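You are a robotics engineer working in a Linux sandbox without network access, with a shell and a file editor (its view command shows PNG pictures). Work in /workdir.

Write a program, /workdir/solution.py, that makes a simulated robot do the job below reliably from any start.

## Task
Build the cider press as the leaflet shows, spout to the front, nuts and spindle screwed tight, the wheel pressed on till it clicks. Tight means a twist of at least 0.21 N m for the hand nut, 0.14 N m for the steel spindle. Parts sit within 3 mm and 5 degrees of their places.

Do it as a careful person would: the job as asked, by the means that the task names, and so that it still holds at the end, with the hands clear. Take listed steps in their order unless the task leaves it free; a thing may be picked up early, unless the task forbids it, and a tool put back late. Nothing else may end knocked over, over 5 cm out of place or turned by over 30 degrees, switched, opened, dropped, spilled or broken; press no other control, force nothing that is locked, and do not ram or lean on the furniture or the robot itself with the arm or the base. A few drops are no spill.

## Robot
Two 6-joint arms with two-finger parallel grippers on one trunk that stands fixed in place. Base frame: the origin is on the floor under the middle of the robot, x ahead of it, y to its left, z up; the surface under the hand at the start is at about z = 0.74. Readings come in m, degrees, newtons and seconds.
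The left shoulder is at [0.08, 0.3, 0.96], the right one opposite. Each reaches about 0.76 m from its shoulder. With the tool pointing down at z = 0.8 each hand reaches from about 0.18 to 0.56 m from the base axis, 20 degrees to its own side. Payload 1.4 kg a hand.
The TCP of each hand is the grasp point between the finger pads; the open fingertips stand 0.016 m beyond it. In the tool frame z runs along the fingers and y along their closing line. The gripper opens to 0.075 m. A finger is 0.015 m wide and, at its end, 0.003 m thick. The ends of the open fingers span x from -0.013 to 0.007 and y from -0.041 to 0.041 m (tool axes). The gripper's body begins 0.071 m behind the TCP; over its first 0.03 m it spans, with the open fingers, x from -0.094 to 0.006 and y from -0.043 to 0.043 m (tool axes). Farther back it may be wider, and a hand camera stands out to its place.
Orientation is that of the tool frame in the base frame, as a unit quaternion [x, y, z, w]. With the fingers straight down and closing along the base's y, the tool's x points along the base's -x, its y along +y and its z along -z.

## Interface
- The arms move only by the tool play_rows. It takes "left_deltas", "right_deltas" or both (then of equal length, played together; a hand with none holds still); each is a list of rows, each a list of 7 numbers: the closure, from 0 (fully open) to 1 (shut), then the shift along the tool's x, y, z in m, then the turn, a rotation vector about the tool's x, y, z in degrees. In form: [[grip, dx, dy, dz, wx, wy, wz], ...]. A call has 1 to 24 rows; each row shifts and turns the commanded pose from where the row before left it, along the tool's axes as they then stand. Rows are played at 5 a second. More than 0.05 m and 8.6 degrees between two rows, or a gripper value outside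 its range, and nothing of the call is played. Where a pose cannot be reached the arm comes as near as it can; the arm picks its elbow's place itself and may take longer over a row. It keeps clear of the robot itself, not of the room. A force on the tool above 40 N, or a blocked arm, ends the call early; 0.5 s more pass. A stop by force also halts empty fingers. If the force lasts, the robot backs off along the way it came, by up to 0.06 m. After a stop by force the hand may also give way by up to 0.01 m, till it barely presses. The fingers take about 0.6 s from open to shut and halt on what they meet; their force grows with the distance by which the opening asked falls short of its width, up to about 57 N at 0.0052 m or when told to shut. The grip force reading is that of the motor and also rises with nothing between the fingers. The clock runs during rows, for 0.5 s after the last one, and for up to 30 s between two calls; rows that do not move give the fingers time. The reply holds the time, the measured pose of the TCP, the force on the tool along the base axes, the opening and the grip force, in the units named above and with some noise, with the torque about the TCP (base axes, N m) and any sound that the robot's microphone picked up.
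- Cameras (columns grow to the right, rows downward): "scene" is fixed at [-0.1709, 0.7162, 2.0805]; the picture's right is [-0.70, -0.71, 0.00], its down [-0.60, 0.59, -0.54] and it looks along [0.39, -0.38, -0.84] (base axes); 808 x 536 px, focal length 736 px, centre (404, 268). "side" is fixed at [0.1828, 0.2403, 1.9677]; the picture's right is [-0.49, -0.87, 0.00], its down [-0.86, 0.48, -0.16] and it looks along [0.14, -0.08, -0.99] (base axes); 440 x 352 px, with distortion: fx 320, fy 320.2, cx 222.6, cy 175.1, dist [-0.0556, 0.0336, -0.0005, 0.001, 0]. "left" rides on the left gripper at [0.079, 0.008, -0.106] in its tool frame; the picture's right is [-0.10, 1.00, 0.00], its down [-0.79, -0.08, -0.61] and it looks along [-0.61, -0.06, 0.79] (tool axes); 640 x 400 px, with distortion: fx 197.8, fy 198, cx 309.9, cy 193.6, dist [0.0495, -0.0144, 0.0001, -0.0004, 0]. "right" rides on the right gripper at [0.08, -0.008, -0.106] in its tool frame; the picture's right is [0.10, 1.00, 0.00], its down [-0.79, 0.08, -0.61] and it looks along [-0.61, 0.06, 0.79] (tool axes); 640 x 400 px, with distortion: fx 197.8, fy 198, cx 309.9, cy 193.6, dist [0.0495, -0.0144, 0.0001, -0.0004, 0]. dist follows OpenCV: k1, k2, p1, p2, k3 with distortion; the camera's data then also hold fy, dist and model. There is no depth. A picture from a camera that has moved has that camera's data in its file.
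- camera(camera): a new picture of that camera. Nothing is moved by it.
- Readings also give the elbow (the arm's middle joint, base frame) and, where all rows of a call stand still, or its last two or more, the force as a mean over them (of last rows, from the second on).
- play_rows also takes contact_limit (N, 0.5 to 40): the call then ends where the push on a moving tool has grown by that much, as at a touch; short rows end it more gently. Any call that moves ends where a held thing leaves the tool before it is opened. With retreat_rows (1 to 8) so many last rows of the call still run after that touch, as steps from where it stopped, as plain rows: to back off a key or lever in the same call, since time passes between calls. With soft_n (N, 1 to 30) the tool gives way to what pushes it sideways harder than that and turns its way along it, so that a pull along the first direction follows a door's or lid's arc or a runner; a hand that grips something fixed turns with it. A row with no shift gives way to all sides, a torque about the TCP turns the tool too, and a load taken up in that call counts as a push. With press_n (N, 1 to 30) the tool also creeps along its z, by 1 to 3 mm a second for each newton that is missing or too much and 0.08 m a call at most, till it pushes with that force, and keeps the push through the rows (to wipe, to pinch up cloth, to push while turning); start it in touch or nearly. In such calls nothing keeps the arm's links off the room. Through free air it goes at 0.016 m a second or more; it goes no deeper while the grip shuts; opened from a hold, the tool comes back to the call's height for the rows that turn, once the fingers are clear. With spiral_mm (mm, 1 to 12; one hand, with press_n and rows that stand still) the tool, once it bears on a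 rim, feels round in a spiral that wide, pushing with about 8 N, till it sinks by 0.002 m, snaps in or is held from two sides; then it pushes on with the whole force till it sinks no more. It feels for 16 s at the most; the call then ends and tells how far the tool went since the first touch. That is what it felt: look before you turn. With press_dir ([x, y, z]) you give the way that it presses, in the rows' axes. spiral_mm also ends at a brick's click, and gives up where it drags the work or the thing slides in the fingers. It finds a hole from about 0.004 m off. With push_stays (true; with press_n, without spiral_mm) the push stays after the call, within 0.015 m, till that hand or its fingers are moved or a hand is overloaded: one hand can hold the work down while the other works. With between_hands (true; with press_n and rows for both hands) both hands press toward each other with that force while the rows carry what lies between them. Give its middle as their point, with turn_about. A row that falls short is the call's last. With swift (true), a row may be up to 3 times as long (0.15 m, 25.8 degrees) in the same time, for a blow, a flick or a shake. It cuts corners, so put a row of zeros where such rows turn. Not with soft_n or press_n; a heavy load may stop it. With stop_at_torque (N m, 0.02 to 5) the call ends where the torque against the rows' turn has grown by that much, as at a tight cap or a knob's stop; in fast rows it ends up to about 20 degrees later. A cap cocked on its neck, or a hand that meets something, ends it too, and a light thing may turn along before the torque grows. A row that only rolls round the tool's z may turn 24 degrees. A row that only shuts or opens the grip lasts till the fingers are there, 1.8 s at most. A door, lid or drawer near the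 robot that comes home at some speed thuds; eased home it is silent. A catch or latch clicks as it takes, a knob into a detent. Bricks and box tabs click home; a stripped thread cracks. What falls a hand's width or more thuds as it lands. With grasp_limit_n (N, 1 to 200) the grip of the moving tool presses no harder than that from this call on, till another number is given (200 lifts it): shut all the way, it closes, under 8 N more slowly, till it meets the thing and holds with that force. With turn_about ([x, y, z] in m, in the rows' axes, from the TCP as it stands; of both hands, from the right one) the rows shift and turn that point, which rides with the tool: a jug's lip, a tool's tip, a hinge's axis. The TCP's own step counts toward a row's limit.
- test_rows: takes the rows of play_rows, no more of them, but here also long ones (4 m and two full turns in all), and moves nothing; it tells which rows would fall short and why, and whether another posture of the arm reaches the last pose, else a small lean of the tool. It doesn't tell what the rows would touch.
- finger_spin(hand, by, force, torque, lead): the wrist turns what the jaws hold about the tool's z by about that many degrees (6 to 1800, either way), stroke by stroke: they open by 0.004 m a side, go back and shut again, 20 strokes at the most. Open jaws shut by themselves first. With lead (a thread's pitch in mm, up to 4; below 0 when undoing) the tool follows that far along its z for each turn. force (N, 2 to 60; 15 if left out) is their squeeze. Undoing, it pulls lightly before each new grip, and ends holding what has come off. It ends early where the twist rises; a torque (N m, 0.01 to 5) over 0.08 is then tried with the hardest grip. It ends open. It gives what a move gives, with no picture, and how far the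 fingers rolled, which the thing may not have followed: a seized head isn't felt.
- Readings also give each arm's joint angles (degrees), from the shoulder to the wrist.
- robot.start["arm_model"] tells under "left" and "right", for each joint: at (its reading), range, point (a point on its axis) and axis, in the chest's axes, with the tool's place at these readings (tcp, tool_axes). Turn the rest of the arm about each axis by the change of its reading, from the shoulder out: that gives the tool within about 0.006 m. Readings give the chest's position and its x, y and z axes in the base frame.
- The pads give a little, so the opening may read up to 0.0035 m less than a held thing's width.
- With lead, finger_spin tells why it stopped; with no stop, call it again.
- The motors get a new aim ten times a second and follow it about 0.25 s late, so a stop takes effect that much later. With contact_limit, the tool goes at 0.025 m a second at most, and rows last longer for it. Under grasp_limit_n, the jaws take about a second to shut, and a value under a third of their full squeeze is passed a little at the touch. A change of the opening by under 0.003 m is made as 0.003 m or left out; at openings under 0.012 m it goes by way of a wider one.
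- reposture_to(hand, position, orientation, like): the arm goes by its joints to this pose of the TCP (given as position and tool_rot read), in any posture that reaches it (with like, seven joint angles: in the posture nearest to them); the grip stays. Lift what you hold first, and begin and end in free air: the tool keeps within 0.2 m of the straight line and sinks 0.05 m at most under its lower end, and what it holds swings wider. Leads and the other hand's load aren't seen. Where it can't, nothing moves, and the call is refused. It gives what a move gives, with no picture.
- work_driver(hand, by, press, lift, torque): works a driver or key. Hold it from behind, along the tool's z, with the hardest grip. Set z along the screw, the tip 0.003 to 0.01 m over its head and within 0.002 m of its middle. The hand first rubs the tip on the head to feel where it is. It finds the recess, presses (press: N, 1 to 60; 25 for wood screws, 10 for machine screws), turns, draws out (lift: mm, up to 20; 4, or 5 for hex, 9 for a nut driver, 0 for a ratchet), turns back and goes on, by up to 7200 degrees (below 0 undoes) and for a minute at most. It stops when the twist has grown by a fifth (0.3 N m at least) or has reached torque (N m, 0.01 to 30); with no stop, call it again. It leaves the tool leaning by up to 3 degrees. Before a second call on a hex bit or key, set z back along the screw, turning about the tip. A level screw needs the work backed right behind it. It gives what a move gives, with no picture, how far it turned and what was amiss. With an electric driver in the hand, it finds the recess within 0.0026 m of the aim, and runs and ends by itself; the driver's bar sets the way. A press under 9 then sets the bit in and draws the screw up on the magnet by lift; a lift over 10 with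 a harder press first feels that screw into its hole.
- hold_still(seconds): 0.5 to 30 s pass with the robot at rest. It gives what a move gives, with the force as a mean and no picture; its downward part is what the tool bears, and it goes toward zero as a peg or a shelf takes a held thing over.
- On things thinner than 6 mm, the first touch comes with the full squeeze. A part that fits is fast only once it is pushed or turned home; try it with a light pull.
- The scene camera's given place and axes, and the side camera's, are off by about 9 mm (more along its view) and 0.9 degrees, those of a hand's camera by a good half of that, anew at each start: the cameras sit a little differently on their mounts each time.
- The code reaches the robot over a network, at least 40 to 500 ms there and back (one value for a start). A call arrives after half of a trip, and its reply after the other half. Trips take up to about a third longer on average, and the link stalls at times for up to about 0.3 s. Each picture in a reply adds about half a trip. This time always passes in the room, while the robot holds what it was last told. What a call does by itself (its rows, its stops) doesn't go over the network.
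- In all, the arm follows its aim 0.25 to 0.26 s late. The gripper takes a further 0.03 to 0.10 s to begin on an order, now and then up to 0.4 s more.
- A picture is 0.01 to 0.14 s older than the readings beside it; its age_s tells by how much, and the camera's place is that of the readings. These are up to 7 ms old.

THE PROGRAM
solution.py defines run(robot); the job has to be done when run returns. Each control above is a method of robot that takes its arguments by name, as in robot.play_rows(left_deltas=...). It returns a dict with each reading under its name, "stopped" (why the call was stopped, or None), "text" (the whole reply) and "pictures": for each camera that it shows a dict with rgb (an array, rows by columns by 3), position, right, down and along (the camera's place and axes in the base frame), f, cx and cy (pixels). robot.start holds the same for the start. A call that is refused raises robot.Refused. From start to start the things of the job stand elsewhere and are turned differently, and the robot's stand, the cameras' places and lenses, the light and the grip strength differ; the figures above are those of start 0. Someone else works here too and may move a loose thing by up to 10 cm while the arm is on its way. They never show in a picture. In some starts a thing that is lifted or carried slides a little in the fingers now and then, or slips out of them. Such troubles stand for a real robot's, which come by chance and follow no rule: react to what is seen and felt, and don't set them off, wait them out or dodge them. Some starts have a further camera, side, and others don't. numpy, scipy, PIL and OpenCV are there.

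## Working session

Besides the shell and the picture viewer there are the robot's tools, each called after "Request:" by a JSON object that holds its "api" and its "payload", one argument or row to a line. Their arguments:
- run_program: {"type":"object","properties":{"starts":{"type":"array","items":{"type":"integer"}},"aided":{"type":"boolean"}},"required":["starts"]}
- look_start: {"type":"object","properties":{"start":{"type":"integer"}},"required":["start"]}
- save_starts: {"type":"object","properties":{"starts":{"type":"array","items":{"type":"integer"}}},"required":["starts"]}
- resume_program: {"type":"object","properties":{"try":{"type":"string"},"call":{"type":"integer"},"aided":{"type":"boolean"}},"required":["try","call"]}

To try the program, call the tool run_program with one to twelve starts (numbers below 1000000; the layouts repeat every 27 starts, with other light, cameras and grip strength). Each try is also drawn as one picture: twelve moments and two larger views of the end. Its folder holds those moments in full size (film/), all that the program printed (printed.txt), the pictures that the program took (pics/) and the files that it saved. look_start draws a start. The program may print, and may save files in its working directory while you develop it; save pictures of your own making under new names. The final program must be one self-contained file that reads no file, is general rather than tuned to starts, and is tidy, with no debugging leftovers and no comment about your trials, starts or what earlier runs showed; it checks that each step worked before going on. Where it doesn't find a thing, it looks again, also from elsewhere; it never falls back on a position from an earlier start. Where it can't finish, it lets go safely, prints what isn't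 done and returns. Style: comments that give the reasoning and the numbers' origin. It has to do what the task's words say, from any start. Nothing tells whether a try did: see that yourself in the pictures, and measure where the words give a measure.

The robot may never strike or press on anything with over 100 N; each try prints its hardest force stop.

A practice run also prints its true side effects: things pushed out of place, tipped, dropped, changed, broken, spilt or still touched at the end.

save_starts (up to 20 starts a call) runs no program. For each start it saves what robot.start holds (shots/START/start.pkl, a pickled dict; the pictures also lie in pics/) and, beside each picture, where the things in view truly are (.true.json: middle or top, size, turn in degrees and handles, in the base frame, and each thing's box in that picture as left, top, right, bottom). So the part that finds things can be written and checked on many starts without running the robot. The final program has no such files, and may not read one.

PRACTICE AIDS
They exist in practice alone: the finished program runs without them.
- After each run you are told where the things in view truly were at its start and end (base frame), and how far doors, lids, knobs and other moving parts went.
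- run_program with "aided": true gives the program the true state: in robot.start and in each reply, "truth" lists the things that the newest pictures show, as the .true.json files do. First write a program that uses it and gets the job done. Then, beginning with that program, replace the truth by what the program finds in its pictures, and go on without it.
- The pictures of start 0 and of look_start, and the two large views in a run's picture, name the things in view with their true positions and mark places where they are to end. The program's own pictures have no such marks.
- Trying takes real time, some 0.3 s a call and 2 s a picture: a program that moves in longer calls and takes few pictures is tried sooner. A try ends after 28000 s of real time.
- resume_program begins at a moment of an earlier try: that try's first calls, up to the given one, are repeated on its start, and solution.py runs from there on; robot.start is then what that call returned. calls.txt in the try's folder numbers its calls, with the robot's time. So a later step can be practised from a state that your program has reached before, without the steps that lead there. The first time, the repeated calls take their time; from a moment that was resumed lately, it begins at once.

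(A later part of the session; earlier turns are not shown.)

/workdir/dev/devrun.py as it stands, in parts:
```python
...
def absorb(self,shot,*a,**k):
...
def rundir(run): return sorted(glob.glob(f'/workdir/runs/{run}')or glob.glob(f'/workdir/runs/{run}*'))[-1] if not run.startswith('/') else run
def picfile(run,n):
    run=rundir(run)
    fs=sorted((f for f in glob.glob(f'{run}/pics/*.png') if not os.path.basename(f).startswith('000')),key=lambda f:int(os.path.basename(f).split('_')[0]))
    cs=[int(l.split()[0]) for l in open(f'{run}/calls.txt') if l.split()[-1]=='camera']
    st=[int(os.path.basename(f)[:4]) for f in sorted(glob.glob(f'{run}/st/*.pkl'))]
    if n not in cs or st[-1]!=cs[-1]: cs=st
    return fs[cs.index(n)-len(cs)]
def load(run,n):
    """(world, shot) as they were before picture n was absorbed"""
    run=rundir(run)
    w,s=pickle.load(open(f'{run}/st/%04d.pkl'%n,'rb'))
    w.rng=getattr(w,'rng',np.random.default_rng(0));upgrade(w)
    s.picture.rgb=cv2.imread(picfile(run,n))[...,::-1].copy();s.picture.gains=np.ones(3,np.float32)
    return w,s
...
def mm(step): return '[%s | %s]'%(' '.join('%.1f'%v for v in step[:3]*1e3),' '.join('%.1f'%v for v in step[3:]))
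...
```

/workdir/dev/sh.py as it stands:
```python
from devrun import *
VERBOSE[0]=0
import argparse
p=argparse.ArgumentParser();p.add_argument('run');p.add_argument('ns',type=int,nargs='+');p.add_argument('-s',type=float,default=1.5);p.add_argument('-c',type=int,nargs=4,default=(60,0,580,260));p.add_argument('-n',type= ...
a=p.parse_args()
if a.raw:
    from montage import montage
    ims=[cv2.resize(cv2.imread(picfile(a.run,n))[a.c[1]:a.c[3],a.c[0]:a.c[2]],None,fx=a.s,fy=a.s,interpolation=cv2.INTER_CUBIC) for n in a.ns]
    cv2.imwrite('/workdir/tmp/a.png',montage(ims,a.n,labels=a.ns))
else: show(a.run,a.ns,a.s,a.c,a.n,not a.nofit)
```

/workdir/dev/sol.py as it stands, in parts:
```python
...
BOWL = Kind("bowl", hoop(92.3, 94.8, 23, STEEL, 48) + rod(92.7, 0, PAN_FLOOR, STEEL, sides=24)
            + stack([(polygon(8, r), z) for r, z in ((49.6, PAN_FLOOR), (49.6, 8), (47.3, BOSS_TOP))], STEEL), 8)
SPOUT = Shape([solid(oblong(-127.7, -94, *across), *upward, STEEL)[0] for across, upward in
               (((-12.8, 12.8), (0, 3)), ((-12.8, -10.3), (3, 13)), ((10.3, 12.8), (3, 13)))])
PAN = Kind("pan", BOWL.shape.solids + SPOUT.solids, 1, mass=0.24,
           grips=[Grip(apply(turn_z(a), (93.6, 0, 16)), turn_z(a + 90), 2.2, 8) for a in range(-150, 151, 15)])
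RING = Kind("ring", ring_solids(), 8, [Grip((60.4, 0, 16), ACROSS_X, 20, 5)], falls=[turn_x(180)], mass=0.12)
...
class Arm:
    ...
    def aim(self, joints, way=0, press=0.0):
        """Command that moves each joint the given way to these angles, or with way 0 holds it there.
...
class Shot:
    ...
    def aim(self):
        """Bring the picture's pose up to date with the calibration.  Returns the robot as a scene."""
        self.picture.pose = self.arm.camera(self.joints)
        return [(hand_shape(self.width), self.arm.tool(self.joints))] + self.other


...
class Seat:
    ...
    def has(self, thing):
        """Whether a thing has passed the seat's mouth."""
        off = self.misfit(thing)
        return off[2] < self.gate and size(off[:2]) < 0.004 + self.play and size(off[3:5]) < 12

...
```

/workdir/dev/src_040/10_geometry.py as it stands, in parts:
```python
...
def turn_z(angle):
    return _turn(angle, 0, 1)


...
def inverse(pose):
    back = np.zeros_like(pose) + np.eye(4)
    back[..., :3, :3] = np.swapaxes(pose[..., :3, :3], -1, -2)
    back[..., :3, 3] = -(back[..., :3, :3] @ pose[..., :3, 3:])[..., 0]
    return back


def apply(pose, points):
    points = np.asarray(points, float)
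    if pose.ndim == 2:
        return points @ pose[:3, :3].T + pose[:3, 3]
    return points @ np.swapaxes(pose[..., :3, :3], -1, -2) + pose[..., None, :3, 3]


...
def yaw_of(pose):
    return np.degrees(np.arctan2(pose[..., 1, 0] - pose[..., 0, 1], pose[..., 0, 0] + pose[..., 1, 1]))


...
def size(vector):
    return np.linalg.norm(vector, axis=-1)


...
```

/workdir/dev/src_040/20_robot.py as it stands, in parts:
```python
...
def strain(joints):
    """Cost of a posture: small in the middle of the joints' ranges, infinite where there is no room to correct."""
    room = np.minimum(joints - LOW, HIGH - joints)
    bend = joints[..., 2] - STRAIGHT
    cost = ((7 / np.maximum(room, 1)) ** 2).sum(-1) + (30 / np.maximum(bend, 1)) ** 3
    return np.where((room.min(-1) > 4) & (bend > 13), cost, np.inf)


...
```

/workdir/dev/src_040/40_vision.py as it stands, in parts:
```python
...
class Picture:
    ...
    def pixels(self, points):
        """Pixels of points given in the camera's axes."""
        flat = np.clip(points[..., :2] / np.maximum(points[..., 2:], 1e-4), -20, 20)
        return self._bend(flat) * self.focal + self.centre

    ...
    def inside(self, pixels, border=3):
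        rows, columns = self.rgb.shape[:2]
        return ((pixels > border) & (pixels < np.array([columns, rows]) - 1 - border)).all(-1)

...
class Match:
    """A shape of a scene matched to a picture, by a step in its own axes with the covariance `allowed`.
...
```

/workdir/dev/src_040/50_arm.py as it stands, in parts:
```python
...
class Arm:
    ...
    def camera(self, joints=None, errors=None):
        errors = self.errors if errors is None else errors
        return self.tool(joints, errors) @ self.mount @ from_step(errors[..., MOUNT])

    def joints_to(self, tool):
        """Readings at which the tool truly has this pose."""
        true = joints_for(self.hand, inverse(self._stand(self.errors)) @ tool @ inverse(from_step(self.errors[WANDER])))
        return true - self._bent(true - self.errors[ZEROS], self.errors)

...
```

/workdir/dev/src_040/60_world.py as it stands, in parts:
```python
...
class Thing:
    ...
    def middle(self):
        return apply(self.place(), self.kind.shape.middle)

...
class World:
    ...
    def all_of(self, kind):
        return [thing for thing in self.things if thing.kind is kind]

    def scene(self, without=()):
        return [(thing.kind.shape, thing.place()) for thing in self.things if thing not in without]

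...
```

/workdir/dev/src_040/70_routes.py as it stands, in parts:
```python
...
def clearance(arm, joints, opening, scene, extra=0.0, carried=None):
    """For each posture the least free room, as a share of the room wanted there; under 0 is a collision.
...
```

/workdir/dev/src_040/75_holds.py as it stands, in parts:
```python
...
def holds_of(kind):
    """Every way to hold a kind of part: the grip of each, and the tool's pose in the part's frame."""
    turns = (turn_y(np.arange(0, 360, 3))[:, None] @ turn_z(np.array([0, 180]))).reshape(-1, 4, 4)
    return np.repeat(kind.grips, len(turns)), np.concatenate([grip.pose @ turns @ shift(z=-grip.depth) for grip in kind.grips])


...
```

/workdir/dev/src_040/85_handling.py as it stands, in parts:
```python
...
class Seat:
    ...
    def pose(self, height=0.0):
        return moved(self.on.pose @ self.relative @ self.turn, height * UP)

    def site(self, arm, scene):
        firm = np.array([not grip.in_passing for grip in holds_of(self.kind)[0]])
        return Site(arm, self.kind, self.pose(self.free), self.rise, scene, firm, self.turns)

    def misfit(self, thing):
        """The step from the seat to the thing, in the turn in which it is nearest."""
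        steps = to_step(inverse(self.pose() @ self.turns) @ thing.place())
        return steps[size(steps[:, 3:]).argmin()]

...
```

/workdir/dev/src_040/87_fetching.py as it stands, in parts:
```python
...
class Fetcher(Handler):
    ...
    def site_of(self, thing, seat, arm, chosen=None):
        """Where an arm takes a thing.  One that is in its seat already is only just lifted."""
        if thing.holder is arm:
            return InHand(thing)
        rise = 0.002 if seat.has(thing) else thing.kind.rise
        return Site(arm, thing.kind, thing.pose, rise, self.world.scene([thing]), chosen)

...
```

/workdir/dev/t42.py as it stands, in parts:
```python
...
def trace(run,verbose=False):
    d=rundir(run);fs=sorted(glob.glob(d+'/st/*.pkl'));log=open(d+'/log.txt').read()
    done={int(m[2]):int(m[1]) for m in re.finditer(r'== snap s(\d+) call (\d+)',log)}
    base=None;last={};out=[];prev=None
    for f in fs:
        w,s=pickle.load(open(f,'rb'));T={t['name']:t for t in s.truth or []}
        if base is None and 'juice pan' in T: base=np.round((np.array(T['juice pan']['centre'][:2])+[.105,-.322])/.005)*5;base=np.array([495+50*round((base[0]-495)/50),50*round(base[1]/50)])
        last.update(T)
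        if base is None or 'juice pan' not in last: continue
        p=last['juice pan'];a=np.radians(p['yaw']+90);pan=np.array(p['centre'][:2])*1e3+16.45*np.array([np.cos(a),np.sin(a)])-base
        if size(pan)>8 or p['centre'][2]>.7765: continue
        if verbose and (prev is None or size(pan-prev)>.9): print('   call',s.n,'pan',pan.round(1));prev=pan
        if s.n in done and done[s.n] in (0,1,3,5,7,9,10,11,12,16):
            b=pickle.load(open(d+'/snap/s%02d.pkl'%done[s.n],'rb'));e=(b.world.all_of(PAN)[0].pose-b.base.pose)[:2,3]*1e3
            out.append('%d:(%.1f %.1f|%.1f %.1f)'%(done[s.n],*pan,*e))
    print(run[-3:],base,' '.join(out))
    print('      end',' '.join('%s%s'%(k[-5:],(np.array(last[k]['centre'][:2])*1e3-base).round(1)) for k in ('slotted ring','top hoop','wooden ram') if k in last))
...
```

```bash
cd /workdir; for s in 189 191 192 197 198 209 214; do echo "=== $s"; grep -v "^  #" runs/040_start$s/log.txt | grep -v "^== snap" | grep -B3 -A6 "^While" | grep -v "^    \(down\|look\|turn\)" | cut -c1-135 | sed 's/ F \[[^]]*\]//'; done
```

```text
=== 189
-- fit 10 hoop call 498 t 993.3
    direct hoop 0.9 498  w24.0   
    take hoop right grip 0 tilt 42 at [ 0.55 -0.15  0.75] ([537, -157, 749], 26.0)
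While fitting the hoop: the hoop is not where it was.
    find hoop 0.93 [ 0.63 -0.12  0.75] tilt 0 True 523  w24.0 m96/248  
-- fit 10 hoop call 523 t 1046.5
    direct hoop 1.2 523  w24.0   
    take hoop right grip 0 tilt 39 at [ 0.63 -0.12  0.75] ([621, -137, 749], 30.0)
    hover 554 [-0.4 0.6 17.0 | 0.6 -0.3 -0.2] w20.8 m91/211  
--
    direct wheel 0.6 1602  w43.8   
    take wheel left grip 2 tilt 33 at [0.43 0.62 0.75] None
!! call 1622 play_rows heard thud stopped stopped in row 13 (left hand): the held thing left the tool; the commanded pose is now the me
While fitting the wheel: the left arm was stopped: stopped in row 13 (left hand): the held thing left the tool; the commanded pose is n
    find wheel 0.92 [0.59 0.41 0.75] tilt 0 True 1638  w74.9 m95/186  
    find wheel 0.80 [0.59 0.41 0.75] tilt 179 True 1638  w74.9 m95/186  
-- fit 16 wheel call 1638 t 3194.1
    direct wheel 0.7 1638  w74.9   
    take wheel left grip 1 tilt 36 at [0.59 0.41 0.75] None
    cross 1658 [0.3 -0.5 25.0 | 0.4 0.4 -2.3] w74.6 m82/58  
=== 191
-- fit 10 hoop call 530 t 948.5
    direct hoop 1.6 530  w24.1   
    take hoop right grip 0 tilt 45 at [ 0.64 -0.18  0.75] ([658, -183, 749], 154.0)
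While fitting the hoop: the hoop is not where it was.
    find hoop 0.94 [ 0.57 -0.17  0.75] tilt 0 True 552  w24.1 m87/231  
-- fit 10 hoop call 552 t 988.3
    direct hoop 5.0 552  w24.1   
    take hoop right grip 0 tilt 42 at [ 0.57 -0.17  0.75] ([589, -168, 749], 152.0)
    hover 583 [-0.5 -0.4 14.6 | -0.1 -0.2 0.3] w20.5 m78/186  
--
    by_hand 7.8 651  w24.1   
    take beam right grip 0 tilt 21 at [0.41 0.08 0.75] ([424, 81, 751], -87.0)
!! call 667 play_rows heard None stopped stopped in row 8 (right hand): the held thing left the tool; the commanded pose is now the mea
While fitting the beam: the right arm was stopped: stopped in row 8 (right hand): the held thing left the tool; the commanded pose is n
    find beam 0.94 [0.41 0.09 0.75] tilt 0 True 687  w74.9 m94/197  
    find beam 0.66 [0.41 0.09 0.75] tilt 72 True 687  w74.9 m94/197  
-- fit 12 beam call 687 t 1195.5
    direct beam inf 687  w74.9   
    by_hand 8.7 687  w74.9   
    take beam right grip 1 tilt 36 at [0.41 0.09 0.75] ([428, 85, 751], -86.0)
=== 192
-- fit 0 pan call 168 t 376.5
    direct pan 0.3 168  w75.0   
    take pan left grip 20 tilt 9 at [0.39 0.38 0.75] ([390, 372, 752], -180.0)
While fitting the pan: the pan is not where it was.
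    find pan 0.81 [0.43 0.41 0.75] tilt 0 True 191  w74.8 m89/200  
-- fit 0 pan call 191 t 426.8
    direct pan 0.5 191  w74.8   
    take pan left grip 20 tilt 12 at [0.43 0.41 0.75] ([432, 411, 752], -180.0)
    hover 215 [1.1 -1.5 19.7 | -0.2 -0.5 -0.3] w2.5 m80/307  
--
    direct ram 0.9 711  w74.8   
    take ram right grip 0 tilt 45 at [ 0.56 -0.44  0.8 ] ([568, -439, 798], -75.0)
!! call 721 play_rows heard None stopped stopped in row 7 (right hand): the held thing left the tool; the commanded pose is now the mea
While fitting the ram: the right arm was stopped: stopped in row 7 (right hand): the held thing left the tool; the commanded pose is no
    find ram 0.92 [ 0.56 -0.44  0.8 ] tilt 0 True 737  w74.8 m97/128  
    find ram 0.28 [ 0.56 -0.44  0.8 ] tilt 107 True 737  w74.8 m97/128  
-- fit 11 ram call 737 t 1494.8
    direct ram 1.0 737  w74.8   
    take ram right grip 0 tilt 48 at [ 0.56 -0.44  0.8 ] ([569, -440, 798], -78.0)
    hover 764 [0.0 -0.2 103.2 | 0.2 -0.5 -0.1] w27.9 m91/143  
--
    direct spindle 1.5 1406  w45.8   
    take spindle right grip 1 tilt 151 at [ 0.42 -0.4   0.75] ([425, -405, 751], 112.0)
!! call 1421 play_rows heard None stopped stopped in row 7 (right hand): the held thing left the tool; the commanded pose is now the me
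While fitting the spindle: the right arm was stopped: stopped in row 7 (right hand): the held thing left the tool; the commanded pose i
    find spindle 0.63 [ 0.43 -0.4   0.75] tilt 83 True 1438  w45.8 m84/108  
    find spindle 0.54 [ 0.43 -0.4   0.75] tilt 85 True 1438  w45.8 m84/108  
-- fit 15 spindle call 1438 t 2912.0
    direct spindle 1.7 1438  w45.8   
    take spindle right grip 1 tilt 9 at [ 0.43 -0.4   0.75] ([440, -405, 751], 34.0)
    cross 1458 [-0.9 -0.1 37.3 | 0.3 0.2 -0.0] w74.8 m91/62  
=== 197
    direct ring 9.8 165  w18.6   
    by_stopover 16.7 165  w18.6   
    take ring left grip 0 tilt 51 at [0.76 0.36 0.75] ([754, 351, 750], 145.0)
While fitting the ring: the ring cannot be brought to its place as it is held.
-- fit 1 ring call 189 t 319.0
    direct ring inf 189  w19.2   
    by_stopover 7.9 189  w19.2   
    take ring left grip 0 tilt 51 at [0.76 0.36 0.81] ([756, 350, 779], 145.0)
    direct ring 1.6 197  w30.2   
    take ring left grip 0 tilt 36 at [0.55 0.33 0.75] ([550, 319, 750], 174.0)
--
-- fit 13 nut call 950 t 1661.7
    direct nut 3.2 950  w31.9   
    take nut right grip 0 tilt 48 at [0.47 0.22 0.75] ([463, 208, 749], -106.0)
While fitting the nut: the nut is not where it was.
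    find nut 0.88 [0.49 0.17 0.75] tilt 0 True 980  w75.1 m97/73  
    find nut 0.68 [0.49 0.17 0.75] tilt 180 True 980  w75.1 m97/73  
-- fit 13 nut call 980 t 1730.4
    direct nut 3.1 980  w75.1   
    take nut right grip 0 tilt 48 at [0.49 0.17 0.75] ([489, 160, 749], -105.0)
    cross 1007 [2.8 -1.6 27.4 | 0.4 -1.3 -0.3] w75.1 m91/35  
--
    cross 1945 [0.9 -0.6 23.0 | -0.5 -0.9 0.3] w75.1 m87/47  
While fitting the wheel: the wheel cannot be brought to its place as it is held.
-- fit 16 wheel call 1952 t 3601.6
    direct wheel inf 1952  w25.1   
    by_stopover 12.1 1952  w25.1   
    take wheel left grip 1 tilt 50 at [0.65 0.06 0.99] None
    direct wheel 9.9 1960  w40.0   
    by_stopover 13.0 1960  w40.0   
=== 198
-- fit 15 spindle call 1295 t 2653.9
    direct spindle 6.6 1295  w45.9   
    take spindle right grip 2 tilt 176 at [ 0.44 -0.39  0.75] ([435, -396, 751], 164.0)
While fitting the spindle: the spindle cannot be brought to its place as it is held.
-- fit 15 spindle call 1318 t 2698.0
    direct spindle inf 1318  w45.9   
    by_stopover 5.5 1318  w45.9   
    take spindle right grip 2 tilt 20 at [ 0.44 -0.39  0.81] ([437, -392, 778], 159.0)
    direct spindle 1.4 1326  w45.9   
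    take spindle left grip 1 tilt 23 at [0.36 0.14 0.75] ([354, 141, 751], 155.0)
=== 209
While fitting the stave: the stave did not go into its seat.
-- fit 3 stave call 300 t 601.2
    direct stave inf 300  w8.9   
    by_hand inf 300  w8.9   
    by_stopover 4.4 300  w8.9   
    take stave left grip 0 tilt 35 at [0.59 0.09 0.9 ] ([588, 91, 832], -43.0)
    hover 309 [-0.8 -0.9 19.2 | -0.2 2.3 -0.3] w8.9 m82/100  
--
-- fit 10 hoop call 676 t 1312.3
    direct hoop 0.8 676  w24.0   
    take hoop right grip 0 tilt 39 at [ 0.61 -0.24  0.75] ([600, -233, 749], 93.0)
While fitting the hoop: the hoop is not where it was.
    find hoop 0.92 [ 0.66 -0.24  0.75] tilt 0 True 697  w24.0 m100/226  
-- fit 10 hoop call 697 t 1350.1
    direct hoop 1.0 697  w24.0   
    take hoop right grip 0 tilt 45 at [ 0.66 -0.24  0.75] ([652, -235, 749], 93.0)
!! call 714 play_rows heard None stopped stopped in row 6 (right hand): the held thing left the tool; the commanded pose is now the mea
While fitting the hoop: the right arm was stopped: stopped in row 6 (right hand): the held thing left the tool; the commanded pose is n
    find hoop 0.94 [ 0.66 -0.24  0.75] tilt 0 True 731  w24.0 m97/218  
-- fit 10 hoop call 731 t 1404.8
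    direct hoop 1.1 731  w24.0   
    take hoop right grip 0 tilt 45 at [ 0.66 -0.24  0.75] ([651, -236, 749], 93.0)
    hover 750 [0.5 -0.2 18.0 | 0.2 -0.5 0.1] w20.5 m77/190  
=== 214
-- fit 13 nut call 654 t 1403.3
    direct nut 1.1 654  w31.8   
    take nut left grip 0 tilt 45 at [0.44 0.64 0.75] ([425, 658, 749], -82.0)
While fitting the nut: the nut is not where it was.
    find nut 0.87 [0.41 0.68 0.75] tilt 0 True 676  w74.8 m100/75  
    find nut 0.68 [0.41 0.68 0.75] tilt 180 True 676  w74.8 m100/75  
-- fit 13 nut call 676 t 1462.9
    direct nut 1.1 676  w74.8   
    take nut left grip 0 tilt 45 at [0.41 0.35 0.75] ([404, 364, 749], -89.0)
    cross 702 [-0.4 -0.4 25.1 | -0.8 -1.9 0.3] w74.9 m100/18  
```

```bash
cd /workdir
cd dev; python - <<'E'
from devrun import *
b=pickle.load(open(rundir('040_start204')+'/snap/t0184.pkl','rb'))
seat=b.seats[1];th=seat.thing
print(mm(seat.misfit(th)),seat.has(th),th.seated)
for arm in b.arms:
    g=seat.site(arm,b.world.scene([th]));t=b.site_of(th,seat,arm)
    print(arm.hand,g.cost.min(),t.cost.min(),np.isfinite(g.cost).sum(),np.isfinite(t.cost).sum(),(g.cost+t.cost).min())
    arm=arm
    grips,holds=holds_of(RING);k=g.cost.argmin()
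    if np.isfinite(g.cost[k]):
        for tu in RING.alike:
            tool=th.pose@tu@holds[k];j=arm.joints_to(tool)
            if np.isfinite(strain(j)): print([clearance(arm,j[None],grips[k].opening,[x])[0].round(2) for x in b.world.scene()[:1]+[(x.kind.shape,x.pose) for x in b.world.all_of(PAN)+[th]]])
E
cd ..; for s in 194 200 202; do echo "=== $s"; grep -v "^  #" runs/040_start$s/log.txt | grep -v "^== snap" | grep -B9 -A4 "^While" | cut -c1-135 | sed 's/ F \[[^]]*\]//'; done; for s in 189 191 192 194 197 198 200 202 209 214; do grep "^++ done 1[3-5]" runs/040_start$s/log.txt | sed 's/.*truth//' | tr '\n' ' '; echo; done
```

```text
[1.3 1.4 -0.3 | 0.1 -0.1 0.6] True True
left 0.25419237942660483 inf 48 0 inf
[np.float64(0.97), np.float64(-0.17), np.float64(1.68)]
[np.float64(1.85), np.float64(-0.25), np.float64(1.67)]
[np.float64(-1.36), np.float64(-0.32), np.float64(1.68)]
right 0.3566787565231749 inf 42 0 inf
[np.float64(0.28), np.float64(-0.28), np.float64(1.76)]
[np.float64(2.5), np.float64(-0.36), np.float64(1.77)]
[np.float64(2.5), np.float64(-0.43), np.float64(1.78)]
[np.float64(-0.44), np.float64(-0.46), np.float64(1.78)]
=== 194
    hover 183 [-1.6 -0.3 18.9 | -0.8 1.7 0.1] w9.1 m99/137  
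    down 184 [-3.0 0.7 14.3 | -0.5 2.0 0.1] w9.1 m99/137  
    down 185 [-0.0 -0.8 13.8 | -0.2 2.0 0.2] w9.1 m99/137  
    down 186 [2.1 -1.0 11.5 | -0.3 -0.5 0.2] w9.1 m99/137  
    look 187 [4.0 -0.1 12.0 | -0.4 -1.2 0.1] w9.1 m100/130  
    left 190 [1.6 -0.7 2.9 | -0.7 -1.8 -0.0] w23.9 m97/128  
    left 193 [1.8 -1.2 2.0 | -0.0 -5.7 0.3] w74.9 m100/45  
    left 197 [1.7 -0.1 2.9 | -0.4 -7.3 -0.4] w74.9 m96/30  
    left 201 [0.7 -0.3 3.9 | -0.5 -6.5 0.3] w74.9 m90/41  
While fitting the stave: the stave sits askew.
-- fit 2 stave call 206 t 379.3
    direct stave 1.2 206  w74.9   
    take stave left grip 0 tilt 45 at [0.59 0.06 0.82] ([588, 60, 824], 2.0)
    left 223 [-0.7 0.1 -0.0 | -0.6 0.9 0.4] w23.9 m100/105  
--
    down 306 [1.4 -1.6 15.2 | -2.2 -0.3 -0.1] w38.8 m98/199  
    down 307 [-1.8 2.2 12.0 | -1.8 0.1 0.1] w38.8 m98/199  
    down 308 [-0.6 -0.2 5.3 | 0.1 0.2 -0.1] w38.8 m98/199  
    look 309 [-1.4 -0.1 4.9 | -0.0 0.3 -0.2] w38.8 m100/153  
    left 312 [-0.1 -0.3 0.9 | -0.5 0.1 -0.0] w46.0 m96/133  
++ done 4 stave fails 0 at [59.7 2.5 29.9 | 0.6 0.4 92.1] truth ([653, 2, 820], -88.0)
-- fit 5 stave call 312 t 565.1
    direct stave 5.5 312  w74.9   
    take stave right grip 5 tilt 63 at [ 0.45 -0.34  0.8 ] ([453, -335, 798], -93.0)
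While fitting the stave: the fingers closed to 0 mm on the stave.
-- fit 5 stave call 342 t 617.2
    direct stave 5.1 342  w74.9   
    take stave right grip 5 tilt 72 at [ 0.46 -0.33  0.8 ] ([457, -335, 798], -93.0)
While fitting the stave: the fingers closed to 0 mm on the stave.
-- fit 5 stave call 367 t 662.4
    direct stave 5.7 367  w74.9   
    take stave right grip 5 tilt 51 at [ 0.46 -0.33  0.8 ] ([458, -334, 798], -93.0)
    hover 388 [-0.7 1.3 20.2 | 1.8 1.8 -0.2] w38.8 m93/177  
--
    down 430 [-1.6 0.2 16.0 | 1.7 1.8 -0.7] w9.1 m96/125  
    down 431 [0.5 -2.7 13.3 | 1.2 1.4 -0.2] w9.1 m96/125  
    down 432 [1.1 -1.7 10.4 | -0.2 -0.2 -0.1] w9.1 m96/125  
    look 433 [2.3 -2.1 10.1 | -0.7 -0.7 -0.0] w9.1 m100/116  
    left 436 [0.5 -0.4 1.3 | -0.8 -0.0 -0.2] w23.9 m98/122  
++ done 6 stave fails 0 at [-41.6 -44.6 29.3 | 0.4 1.1 -42.4] truth ([552, -44, 820], -43.0)
-- fit 7 stave call 436 t 796.6
    direct stave 1.7 436  w23.9   
    take stave right grip 0 tilt 45 at [ 0.4  -0.39  0.8 ] ([400, -386, 798], -93.0)
While fitting the stave: the stave cannot be brought to its place as it is held.
-- fit 7 stave call 457 t 843.5
    direct stave inf 457  w23.9   
    by_hand inf 457  w23.9   
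    by_stopover 5.2 457  w23.9   
=== 200
    look 503 [-1.2 -1.2 2.5 | 0.2 0.5 -0.1] w27.7 m100/50  
    left 506 [-0.2 0.8 -0.3 | -0.3 0.0 -0.0] w44.1 m95/103  
++ done 11 ram fails 0 at [0.5 1.7 34.3 | -0.1 -0.2 -0.6] truth ([545, 2, 832], 83.0)
-- fit 12 beam call 506 t 966.3
    direct beam inf 506  w30.0   
    by_hand 7.1 506  w30.0   
    take beam right grip 1 tilt 36 at [ 0.36 -0.03  0.75] ([377, -38, 751], -107.0)
    take beam left grip 2 tilt 55 at [0.43 0.04 1.02] ([443, 35, 1022], -69.0)
!! call 536 play_rows heard None stopped stopped in row 2 (left hand): the arm was blocked; the commanded pose is now the measured one
While fitting the beam: the left arm was stopped: stopped in row 2 (left hand): the arm was blocked; the commanded pose is now the meas
-- fit 12 beam call 546 t 1042.3
    direct beam 1.4 546  w31.9   
    take beam left grip 2 tilt 47 at [0.43 0.05 1.09] ([443, 35, 1022], -69.0)
    hover 565 [3.6 18.1 50.8 | 4.2 -0.4 1.5] w31.9 m86/139  
=== 202
    hover 202 [-0.4 -2.4 19.0 | -1.5 0.9 -0.0] w38.9 m94/137  
    down 203 [0.5 -2.3 17.9 | -1.5 0.9 -0.0] w38.9 m94/137  
    down 204 [2.6 -2.2 14.9 | -1.8 1.1 -0.4] w38.9 m94/137  
    down 205 [3.9 -0.8 8.2 | -0.4 -0.5 -0.4] w38.9 m94/137  
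    look 206 [2.9 -3.1 8.1 | -0.6 -0.6 -0.6] w38.9 m97/106  
    left 209 [-1.8 1.0 4.0 | -0.0 1.0 -0.3] w47.0 m91/109  
    left 212 [-1.8 0.9 3.2 | -1.1 0.5 0.1] w75.1 m92/70  
    left 216 [-1.1 0.2 2.4 | -1.2 0.4 0.5] w75.1 m98/50  
    left 219 [-1.1 0.1 2.6 | -1.3 0.6 0.3] w75.1 m100/52  
While fitting the stave: the stave sits askew.
-- fit 2 stave call 224 t 529.7
    direct stave 3.0 224  w75.1   
    take stave left grip 3 tilt 47 at [0.63 0.15 0.82] ([638, 159, 820], -134.0)
    left 244 [-1.2 0.0 3.9 | -0.4 0.4 -0.0] w47.3 m91/94  
 ([495, -22, 936], 104.0)  ([495, 222, 936], -113.0)  ([494, 100, 930], -135.0) 
 ([595, -22, 936], -168.0)  ([595, 222, 936], -68.0)  ([594, 100, 930], -180.0) 
 ([495, -72, 936], -58.0)  ([495, 172, 936], 158.0)  ([495, 51, 930], 166.0) 
 ([595, -122, 936], -159.0)  ([595, 122, 936], -164.0)  ([595, 1, 930], -150.0) 
 ([645, -72, 936], -172.0)  ([645, 172, 936], 153.0)  ([644, 51, 930], 136.0) 
 ([545, -22, 936], -164.0)  ([545, 222, 936], -72.0)  ([544, 100, 930], 103.0) 
 ([545, -122, 936], -163.0)  ([545, 122, 936], 163.0)  ([546, 0, 930], -91.0) 
 ([595, 78, 936], 154.0)  ([595, 322, 936], -67.0)  ([595, 201, 930], -135.0) 
 ([545, -72, 936], -149.0)  ([545, 172, 936], -154.0)  ([545, 50, 930], -151.0) 
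 ([595, 78, 936], 155.0)  ([595, 322, 936], -144.0)  ([595, 201, 930], -134.0) 
```

```bash
cd /workdir/dev; sed -n '/^class Edges/,$p' src/40_vision.py; grep -v "^== snap" ../runs/040_start192/log.txt | cut -c1-150 | sed 's/ F \[[^]]*\]//' | grep -v "^  #.*(0\.[0-9]s) $" | sed -n '20,200p' | grep -v "^  #" | head -32
```

```text
class Edges:
    """Points on the edges that one shape of a scene shows, and the steps of colour found across them."""

    def __init__(self, picture, scene, index):
        self.picture = picture
        shape, pose = scene[index]
        view = inverse(picture.pose) @ pose
        ends = shape.corners[shape.edges_from(inverse(view)[:3, 3])]
        length = size(np.diff(picture.pixels(apply(view, ends)), axis=1)[:, 0])
        # Short edges of round things take turns, so that the spacing holds along a whole curve.
        spacing = np.clip(length.sum() / 500, 2, 5)
        count = np.diff(np.r_[0, np.round(np.cumsum(np.minimum(length, 500) / spacing))]).astype(int)
        edge = np.repeat(np.arange(len(ends)), count)
        part = (np.arange(len(edge)) - np.repeat(np.cumsum(count) - count, count) + 0.5) / count[edge]
        along = ends[edge, 1] - ends[edge, 0]
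        points = ends[edge, 0] + part[:, None] * along
        seen = apply(view, points)
        pixels = picture.pixels(seen)
        across = unit(picture.pixels(apply(view, points + 1e-4 * unit(along))) - pixels) @ QUARTER_TURN
        keep = np.flatnonzero(picture.inside(pixels) & (seen[:, 2] > 0.02))
        # Rays just beside an edge tell whether it is hidden, and what lies on its two sides.
        rays = picture.rays(pixels[keep] + np.array([-0.8, 0.8])[:, None, None] * across[keep])
        depth, stuff, normal, which = (found.reshape((2, len(keep)) + found.shape[1:]) for found in
                                       first_hits(picture.pose, rays.reshape(-1, 3), scene))
        hits, distance = apply(picture.pose, rays * depth[..., None]), size(seen[keep])
        slack = 0.002 + 0.022 * distance
        outline = (stuff[0] != stuff[1]) | (which[0] != which[1]) | (np.abs(((hits[1] - hits[0]) * normal).sum(-1)).max(0) > 0.004)
        # A face that is seen at a glance is hit far from its edge, and its crease blurs into the outline beside it.
        own = (which == index) & ((np.abs(depth - distance) < slack)
                                  | (np.abs(((hits - apply(pose, points[keep])) * normal).sum(-1)) < 1e-5))
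        blurred = own.all(0) & (np.abs((rays @ picture.pose[:3, :3].T * normal).sum(-1)) < 0.08).any(0)
        shows = (own.any(0) & (own | (depth > distance - slack)).all(0) & (stuff != HIDDEN).all(0) & ~blurred
                 & (outline | ((normal[0] * normal[1]).sum(1) < 0.85)))
        keep = keep[shows]
        self.pixels, self.across, self.stuff = pixels[keep], across[keep], stuff[:, shows]
        self.outward = -np.diff((which[:, shows] == index).astype(int), axis=0)[0]
        self.mix = CONTRAST[self.stuff[0], self.stuff[1]]
        # Polished steel can mirror the wood beside it, so that pair is not counted on.
        self.sure = self.mix.any(1) & ~np.isin(self.stuff, (STEEL, WOOD)).all(0)
        self.mix[~self.mix.any(1)] = 0.33
        # A pose is judged by the outline, and by its sure part alone if there is enough of that.
        self.telling = outline[shows] & (self.sure | (self.sure.sum() < 0.4 * outline[shows].sum()))
        grade = np.stack([((picture.pixels(seen[keep] + 1e-5 * view[:3, k]) - self.pixels) * self.across).sum(1)
                          for k in range(3)], 1) / 1e-5
        # Pixels across each edge for a step of the shape in its own axes.
        self.slopes = np.c_[grade, np.radians(np.cross(points[keep], grade))]

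    def search(self, reach):
        """For each half pixel across each edge: how clear a step of colour peaks there, and exactly where."""
        steps = np.arange(-2 * reach - 4, 2 * reach + 5) / 2
        lines = (self.pixels[:, None, None] + steps[:, None, None] * self.across[:, None, None]
                 + np.array([-0.7, 0.7])[:, None] * (self.across @ QUARTER_TURN)[:, None, None])
        colour = self.picture.sample(lines).mean(2)
        level = np.einsum("nsc,nc->ns", colour, self.mix)
        by_hue = (self.mix.min(1) * self.mix.max(1) < 0)[:, None]
        # A step is told by ratios, which shading leaves alone, and placed by plain levels, whose blur is
        # even on both sides.
        ratio = np.where(by_hue, 0.6 * level / (colour.mean(2) + 0.15), np.sign(level) * np.log(np.abs(level) + 0.15))
        rise, sharp = (ratio[:, 4:] - ratio[:, :-4])[:, 1:-1], level[:, 2:] - level[:, :-2]
        score = np.where(self.sure[:, None], rise, np.abs(rise))
        peak = (score[:, 1:-1] >= score[:, :-2]) & (score[:, 1:-1] >= score[:, 2:])
        clear = peak * np.maximum(score[:, 1:-1], 0) ** 2 / (score[:, 1:-1] ** 2 + 0.09 ** 2)
        windows = np.lib.stride_tricks.sliding_window_view(sharp[:, 1:-1], 5, 1)
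        mass = np.maximum(windows * np.sign(rise[:, 1:-1, None]), 1e-6) ** 3
        # Blur and gamma make the darker or more coloured stuff look 0.3 pixels smaller than it is.
        bias = 0.3 * self.sure * np.sign(self.stuff[0] - self.stuff[1])
        return clear, steps[4:-4] + mass @ (np.arange(-2, 3) / 2) / mass.sum(2) + bias[:, None]


def rough_step(moves, clear, worth, rng):
    """The step that lays most edges on steps of colour at once; nearest steps alone mislead at thin walls.

    A step is given in units of what is allowed, and `moves` tells how each unit moves each edge point.
    """
    rows = np.arange(len(clear))

    def scores(tries, blur):
        field = cv2.GaussianBlur(clear, (25, 1), blur) * blur * 2.5
        field = np.pad(np.minimum(field, cv2.dilate(clear, np.ones((1, 9)))), ((0, 0), (1, 1)))
        columns = np.clip(np.rint(2 * tries @ moves.T + field.shape[1] // 2), 0, field.shape[1] - 1)
        return field[rows, columns.astype(int)] @ worth

    best = rng.normal(size=(40, 6))
    for blur in (4, 3, 2.5, 2, 1.6):
        tries = np.vstack([np.zeros(6), best, rng.multivariate_normal(best.mean(0), 1.6 * np.cov(best.T), 300)])
        best = tries[np.argsort(0.005 * worth.sum() * (tries ** 2).sum(1) - scores(tries, blur))[:25]]
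    # A direction that only a few points tell of (a spout's turn, a stave's swing) is lost in that search.
    best = best[:5].mean(0)
    for k in (5, 4, 3, 2, 1, 0, 1, 2, 3):
        tries = np.tile(best, (142, 1))
        tries[1:, k] = np.linspace(-3.5, 3.5, 141)
        best = tries[np.argmax(scores(tries, 1.6) - 0.25 * tries[:, k] ** 2)]
    return best


class Match:
    """A shape of a scene matched to a picture, by a step in its own axes with the covariance `allowed`.

    `firm` and `pull` are the normal equations of that step; `share` is the part of its `points`
    outline points that the picture bears out.
    """

    def __init__(self, picture, scene, index, allowed, rng):
        self.points, self.share, self.step = 0, 0.0, np.zeros(6)
        shape, pose = scene[index]
        for first in (True, False):
            start = self.step
            edges = Edges(picture, scene[:index] + [(shape, pose @ from_step(start))] + scene[index + 1:], index)
            if edges.telling.sum() < 8:
                self.points = 0
                return
            # Six independent directions of the step, from the least to the most visible.
            worth, root = np.where(edges.sure, 1, 0.4), np.linalg.cholesky(allowed)
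            root = root @ np.linalg.eigh((edges.slopes @ root).T * worth @ edges.slopes @ root)[1]
            moves = edges.slopes @ root
            clear, places = edges.search(int(np.clip(3 * first * size(moves).max(), 4, 30)))
            if first:
                self.step = root @ rough_step(moves, clear, worth, rng)
            rows = np.arange(len(clear))
            for blur in (1.3, 1.0, 0.8, 0.7):
                misses = places - (edges.slopes @ (self.step - start))[:, None]
                nearest = (clear * np.exp(-0.5 * (misses / blur) ** 2)).argmax(1)
                misses, strength = misses[rows, nearest], clear[rows, nearest]
                weights = 2 * worth * strength / (1 + (misses / blur) ** 2) ** 2
                # The whole outline may look 0.4 pixels too wide, which must not pass for nearness.
                swell = weights * edges.outward
                weighted = edges.slopes.T * weights - np.outer(swell @ edges.slopes, swell) / (swell @ edges.outward + 6)
                self.firm = weighted @ edges.slopes
                self.pull = weighted @ misses + self.firm @ self.step
                self.step = allowed @ np.linalg.solve(np.eye(6) + self.firm @ allowed, self.pull)
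            found = (strength > 0.22) & (np.abs(misses) < 1.1)
            self.points, self.share = edges.telling.sum(), found[edges.telling].mean()
            if np.abs(edges.slopes @ self.step).max() < 2:
                break
        # Nothing is learned of a direction whose own points are hardly borne out: a third would be by chance.
        self.support = (worth * found) @ moves ** 2 / (worth @ moves ** 2 + 1e-9)
        vague = root * np.clip(0.5 - self.support, 0, None) * 20
        eased = np.linalg.inv(np.eye(6) + self.firm @ vague @ vague.T)
        self.firm, self.pull = eased @ self.firm, eased @ self.pull

    def gain(self, cov, tie, error):
        """Kalman gain for `pull`, where `tie` turns the filter's numbers into the step and `error` is the picture's own."""
        eased = np.linalg.inv(np.eye(6) + self.firm @ error)
        return cov @ tie.T @ np.linalg.inv(np.eye(6) + eased @ self.firm @ tie @ cov @ tie.T) @ eased
    rack of staves 0.94 71  w75.0   
    beam 0.89 71  w75.0   
    hoop 0.96 71  w75.0   
    ring 0.94 71  w75.0   
    ram 0.92 71  w75.0   
    wheel 0.94 71  w75.0   
    cup 0.92 71  w75.0   
    nut 0.91 71  w75.0   
    nut 0.88 71  w75.0   
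    pan 0.84 71  w75.0   
    spindle 0.60 71  w75.0   
survey base[491  53] rack[ 367 -228] beam[307  47] hoop[ 552 -176] ring[599 300] ram[ 562 -438] wheel[559 560] cup[ 353 -432] nut[335 227] nut[308 509
    find spindle 0.46 [0.75 0.2  0.75] tilt 93 False 102  w75.0 m41/94  
    find spindle 0.43 [0.64 0.34 0.77] tilt 66 False 109  w75.0 m25/44  
    find spindle 0.45 [0.55 0.31 0.76] tilt 90 False 126  w75.0 m34/41  
    find spindle 0.38 [0.67 0.29 0.76] tilt 52 False 133  w75.0 m43/62  
    find spindle 0.67 [ 0.42 -0.4   0.75] tilt 85 True 168  w75.0 m86/121  
    find spindle 0.47 [ 0.42 -0.4   0.75] tilt 75 True 168  w75.0 m86/121  
-- fit 0 pan call 168 t 376.5
    direct pan 0.3 168  w75.0   
    take pan left grip 20 tilt 9 at [0.39 0.38 0.75] ([390, 372, 752], -180.0)
While fitting the pan: the pan is not where it was.
    find pan 0.81 [0.43 0.41 0.75] tilt 0 True 191  w74.8 m89/200  
-- fit 0 pan call 191 t 426.8
    direct pan 0.5 191  w74.8   
    take pan left grip 20 tilt 12 at [0.43 0.41 0.75] ([432, 411, 752], -180.0)
    hover 215 [1.1 -1.5 19.7 | -0.2 -0.5 -0.3] w2.5 m80/307  
    down 216 [0.0 -1.1 16.4 | -0.1 -0.1 -0.4] w2.5 m80/307  
    down 217 [1.6 2.7 9.0 | -0.1 -0.0 0.5] w2.5 m80/307  
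    look 218 [1.2 2.2 9.0 | -0.1 0.0 0.4] w2.5 m71/308  
    down 219 [0.0 0.6 3.0 | 0.1 0.3 -0.1] w2.5 m71/308  
    look 220 [0.5 1.5 3.2 | 0.1 0.3 0.0] w2.5 m73/308  
```

```bash
cd /workdir/dev; cat > t43.py <<'E'
"""how well single pictures tell the spout's direction"""
from devrun import *
run=sys.argv[1];lo,hi=int(sys.argv[2]),int(sys.argv[3]);d=rundir(run)
ns=[int(os.path.basename(f)[:4]) for f in sorted(glob.glob(d+'/st/*.pkl'))]
W=pickle.load(open(d+'/st/%04d.pkl'%min(n for n in ns if n>hi),'rb'))[0];pan=W.all_of(PAN)[0]
yaws=np.arange(0,360,5);tot=np.zeros((2,len(yaws)));rng=np.random.default_rng(0);t=time.time()
allowed=np.diag(np.array([.0007,.0007,.0005,.2,.2,2])**2)
for n in ns:
    if not lo<=n<=hi: continue
    w,s=load(run,n);s.arm=W.arms[w.arms.index(s.arm)]
    if not s.picture.inside(s.picture.pixels(apply(inverse(s.arm.camera(s.joints)),pan.middle()))) or size(s.arm.camera(s.joints)[:3,3]-pan.middle())>.5: continue
    W.absorb(s);T=[x for x in s.truth if x['name']=='juice pan'];r=[]
    for y in yaws:
        m=Match(s.picture,[(SPOUT,pan.pose@turn_z(y)),(BOWL.shape,pan.pose)]+W.scene([pan])+s.aim(),0,allowed,rng);r.append((m.share*m.points,m.points))
    r=np.array(r).T;tot+=r;sh=r[0]/(r[1]+15);k=sh.argmax();far=np.abs((yaws-yaws[k]+180)%360-180)>20
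    a=tot[0]/(tot[1]+20);j=a.argmax();fa=np.abs((yaws-yaws[j]+180)%360-180)>20
    print(n,'d%.2f'%size(s.picture.pose[:3,3]-pan.middle()),'pan %.2f'%pan.match,'yaw est %.0f true %s'%(yaw_of(pan.pose),T and (T[0]['yaw']+90)),'| best',yaws[k],'%.2f/%d'%(sh[k],r[1,k]),'next %.2f'%sh[far].max(),'own %.2f/%d'%(sh[0],r[1,0]),'| sum',yaws[j],'%.2f next %.2f'%(a[j],a[fa].max()))
print('%.0fs'%(time.time()-t))
E
python - <<'E'
import re
s=open('/workdir/dev/t43.py').read().replace('from devrun import *','from devrun import *\nVERBOSE[0]=0');open('/workdir/dev/t43.py','w').write(s)
E
python t43.py 040_start195 76 95; python t43.py 040_start192 173 191; python t43.py 040_start204 1 71;  python t43.py 040_start197 1 70; python t43.py 040_start209 1 70
```

```text
87 d0.37 pan 0.81 yaw est -129 true 270.0 | best 95 0.47/34 next 0.13 own 0.09/31 | sum 95 0.43 next 0.11
91 d0.39 pan 0.87 yaw est -129 true 270.0 | best 115 0.22/40 next 0.20 own 0.00/0 | sum 95 0.43 next 0.16
95 d0.29 pan 0.81 yaw est -130 true 270.0 | best 100 0.32/42 next 0.29 own 0.00/0 | sum 95 0.42 next 0.24
2s
173 d0.19 pan 0.81 yaw est -90 true -90.0 | best 5 0.79/111 next 0.29 own 0.77/111 | sum 5 0.76 next 0.24
181 d0.25 pan 0.83 yaw est -90 true -90.0 | best 5 0.74/51 next 0.40 own 0.74/50 | sum 5 0.82 next 0.41
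184 d0.34 pan 0.81 yaw est -90 true -90.0 | best 5 0.43/20 next 0.21 own 0.38/14 | sum 5 0.81 next 0.37
188 d0.31 pan 0.93 yaw est -90 true -90.0 | best 255 0.31/37 next 0.25 own 0.00/0 | sum 5 0.81 next 0.38
191 d0.29 pan 0.92 yaw est -90 true -90.0 | best 5 0.49/20 next 0.27 own 0.47/21 | sum 5 0.82 next 0.38
5s
21 d0.49 pan 0.81 yaw est -89 true -90.0 | best 230 0.19/12 next 0.14 own 0.00/0 | sum 230 0.16 next 0.14
24 d0.41 pan 0.74 yaw est -89 true -90.0 | best 5 0.49/38 next 0.38 own 0.45/36 | sum 5 0.45 next 0.33
27 d0.41 pan 0.82 yaw est -89 true -90.0 | best 0 0.67/49 next 0.34 own 0.67/49 | sum 5 0.64 next 0.40
33 d0.32 pan 0.88 yaw est -89 true -90.0 | best 275 0.16/55 next 0.08 own 0.00/0 | sum 5 0.64 next 0.29
36 d0.34 pan 0.87 yaw est -89 true -90.0 | best 0 0.78/71 next 0.31 own 0.78/71 | sum 0 0.76 next 0.26
53 d0.47 pan 0.65 yaw est -89 true -90.0 | best 0 0.44/26 next 0.33 own 0.44/26 | sum 0 0.75 next 0.28
5s
7 d0.41 pan 0.66 yaw est -90 true -90.0 | best 5 0.44/37 next 0.13 own 0.41/36 | sum 5 0.40 next 0.12
13 d0.41 pan 0.72 yaw est -90 true -90.0 | best 5 0.58/37 next 0.15 own 0.54/35 | sum 5 0.56 next 0.12
26 d0.41 pan 0.70 yaw est -90 true -90.0 | best 0 0.70/41 next 0.16 own 0.70/41 | sum 0 0.66 next 0.11
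35 d0.39 pan 0.71 yaw est -90 true -90.0 | best 0 0.55/45 next 0.17 own 0.55/45 | sum 0 0.68 next 0.11
3s
26 d0.42 pan 0.75 yaw est -91 true -90.0 | best 355 0.75/54 next 0.34 own 0.69/40 | sum 355 0.70 next 0.29
32 d0.34 pan 0.82 yaw est -91 true -90.0 | best 0 0.58/21 next 0.26 own 0.58/21 | sum 5 0.73 next 0.30
35 d0.36 pan 0.78 yaw est -91 true -90.0 | best 0 0.71/43 next 0.39 own 0.71/43 | sum 0 0.81 next 0.35
3s
```

```bash
cd /workdir/dev; grep "^  #" ../runs/040_start195/log.txt | awk '{n=substr($1,2)+0} n>=75 && n<=110' | cut -c1-140; python sh.py 040_start195 84 87 91 95 -s 1.0 -n 2 2>&1 | tail -3
```

```text
  #75 l cam 0.5mm 0.19° (0.2s) bas97/149 pan10/288
  #83 l cam 0.7mm 0.25° (0.2s) bas100/46 pan6/185
  #87 l cam 0.7mm 0.11° (0.2s) pan7/222
  #91 l cam 1.1mm 0.36° (0.2s) bas100/91 pan9/196
  #95 l cam 0.6mm 0.24° (0.2s) 
  #99 l cam 0.6mm 0.13° (0.2s) 
  #101 l cam 0.9mm 0.13° (0.2s) 
  #106 l cam 0.5mm 0.04° (0.2s) 
    w,s=pickle.load(open(f'{run}/st/%04d.pkl'%n,'rb'))
                    ~~~~^^^^^^^^^^^^^^^^^^^^^^^^^^^^^
FileNotFoundError: [Errno 2] No such file or directory: '/workdir/runs/040_start195/st/0084.pkl'
```

View /workdir/tmp/a.png

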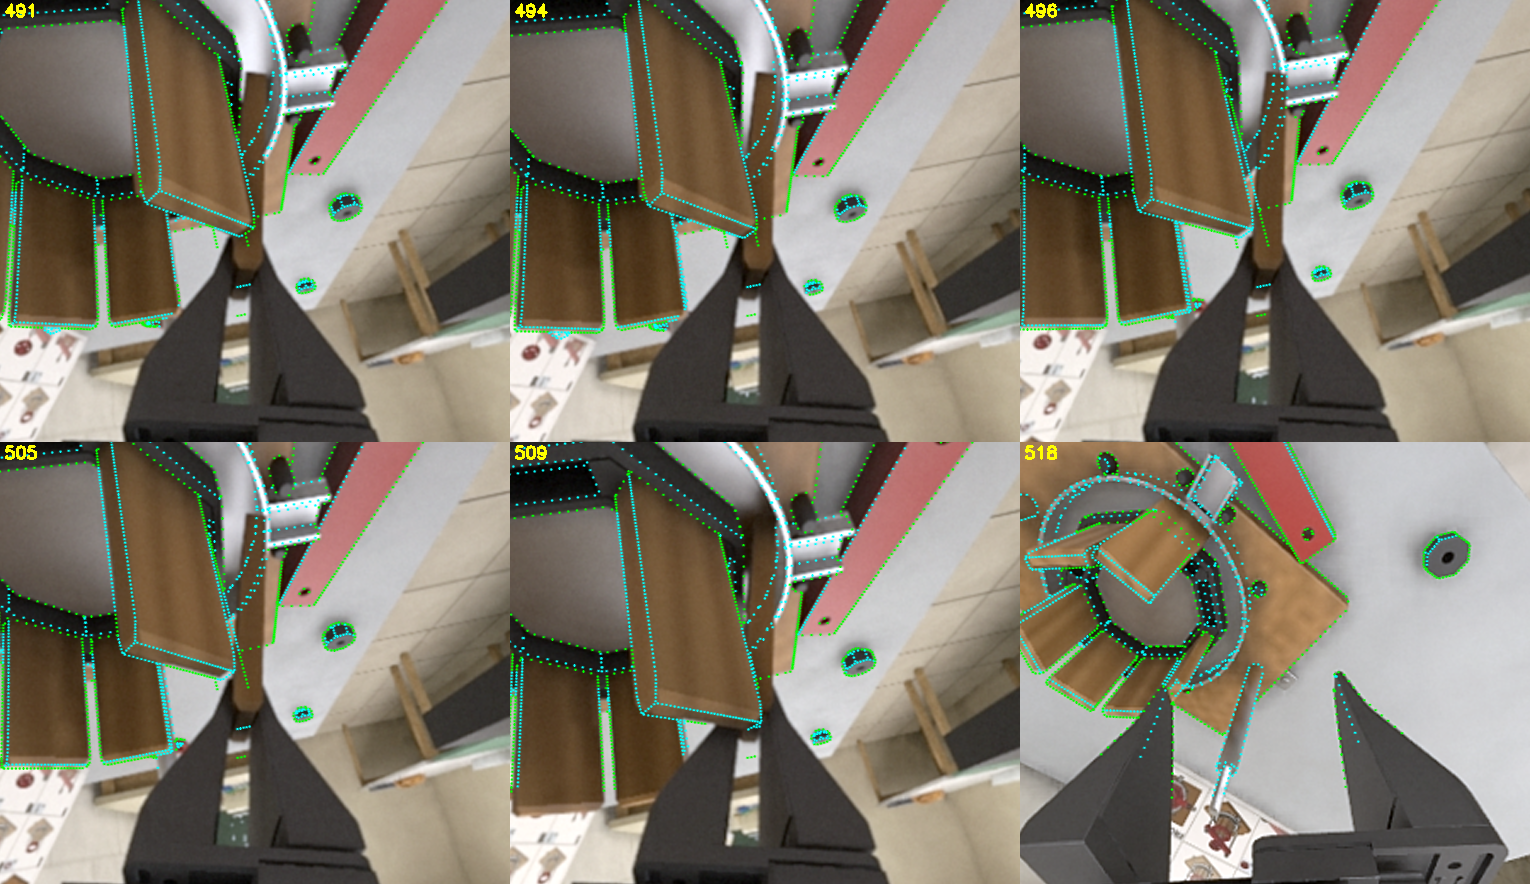

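```bash
cd /workdir/dev; python sh.py 040_start195 87 91 95 99 101 106 -s 0.8 -n 3 -c 0 0 640 400 --raw 2>&1 | tail -3
```

```text
(no output)
```

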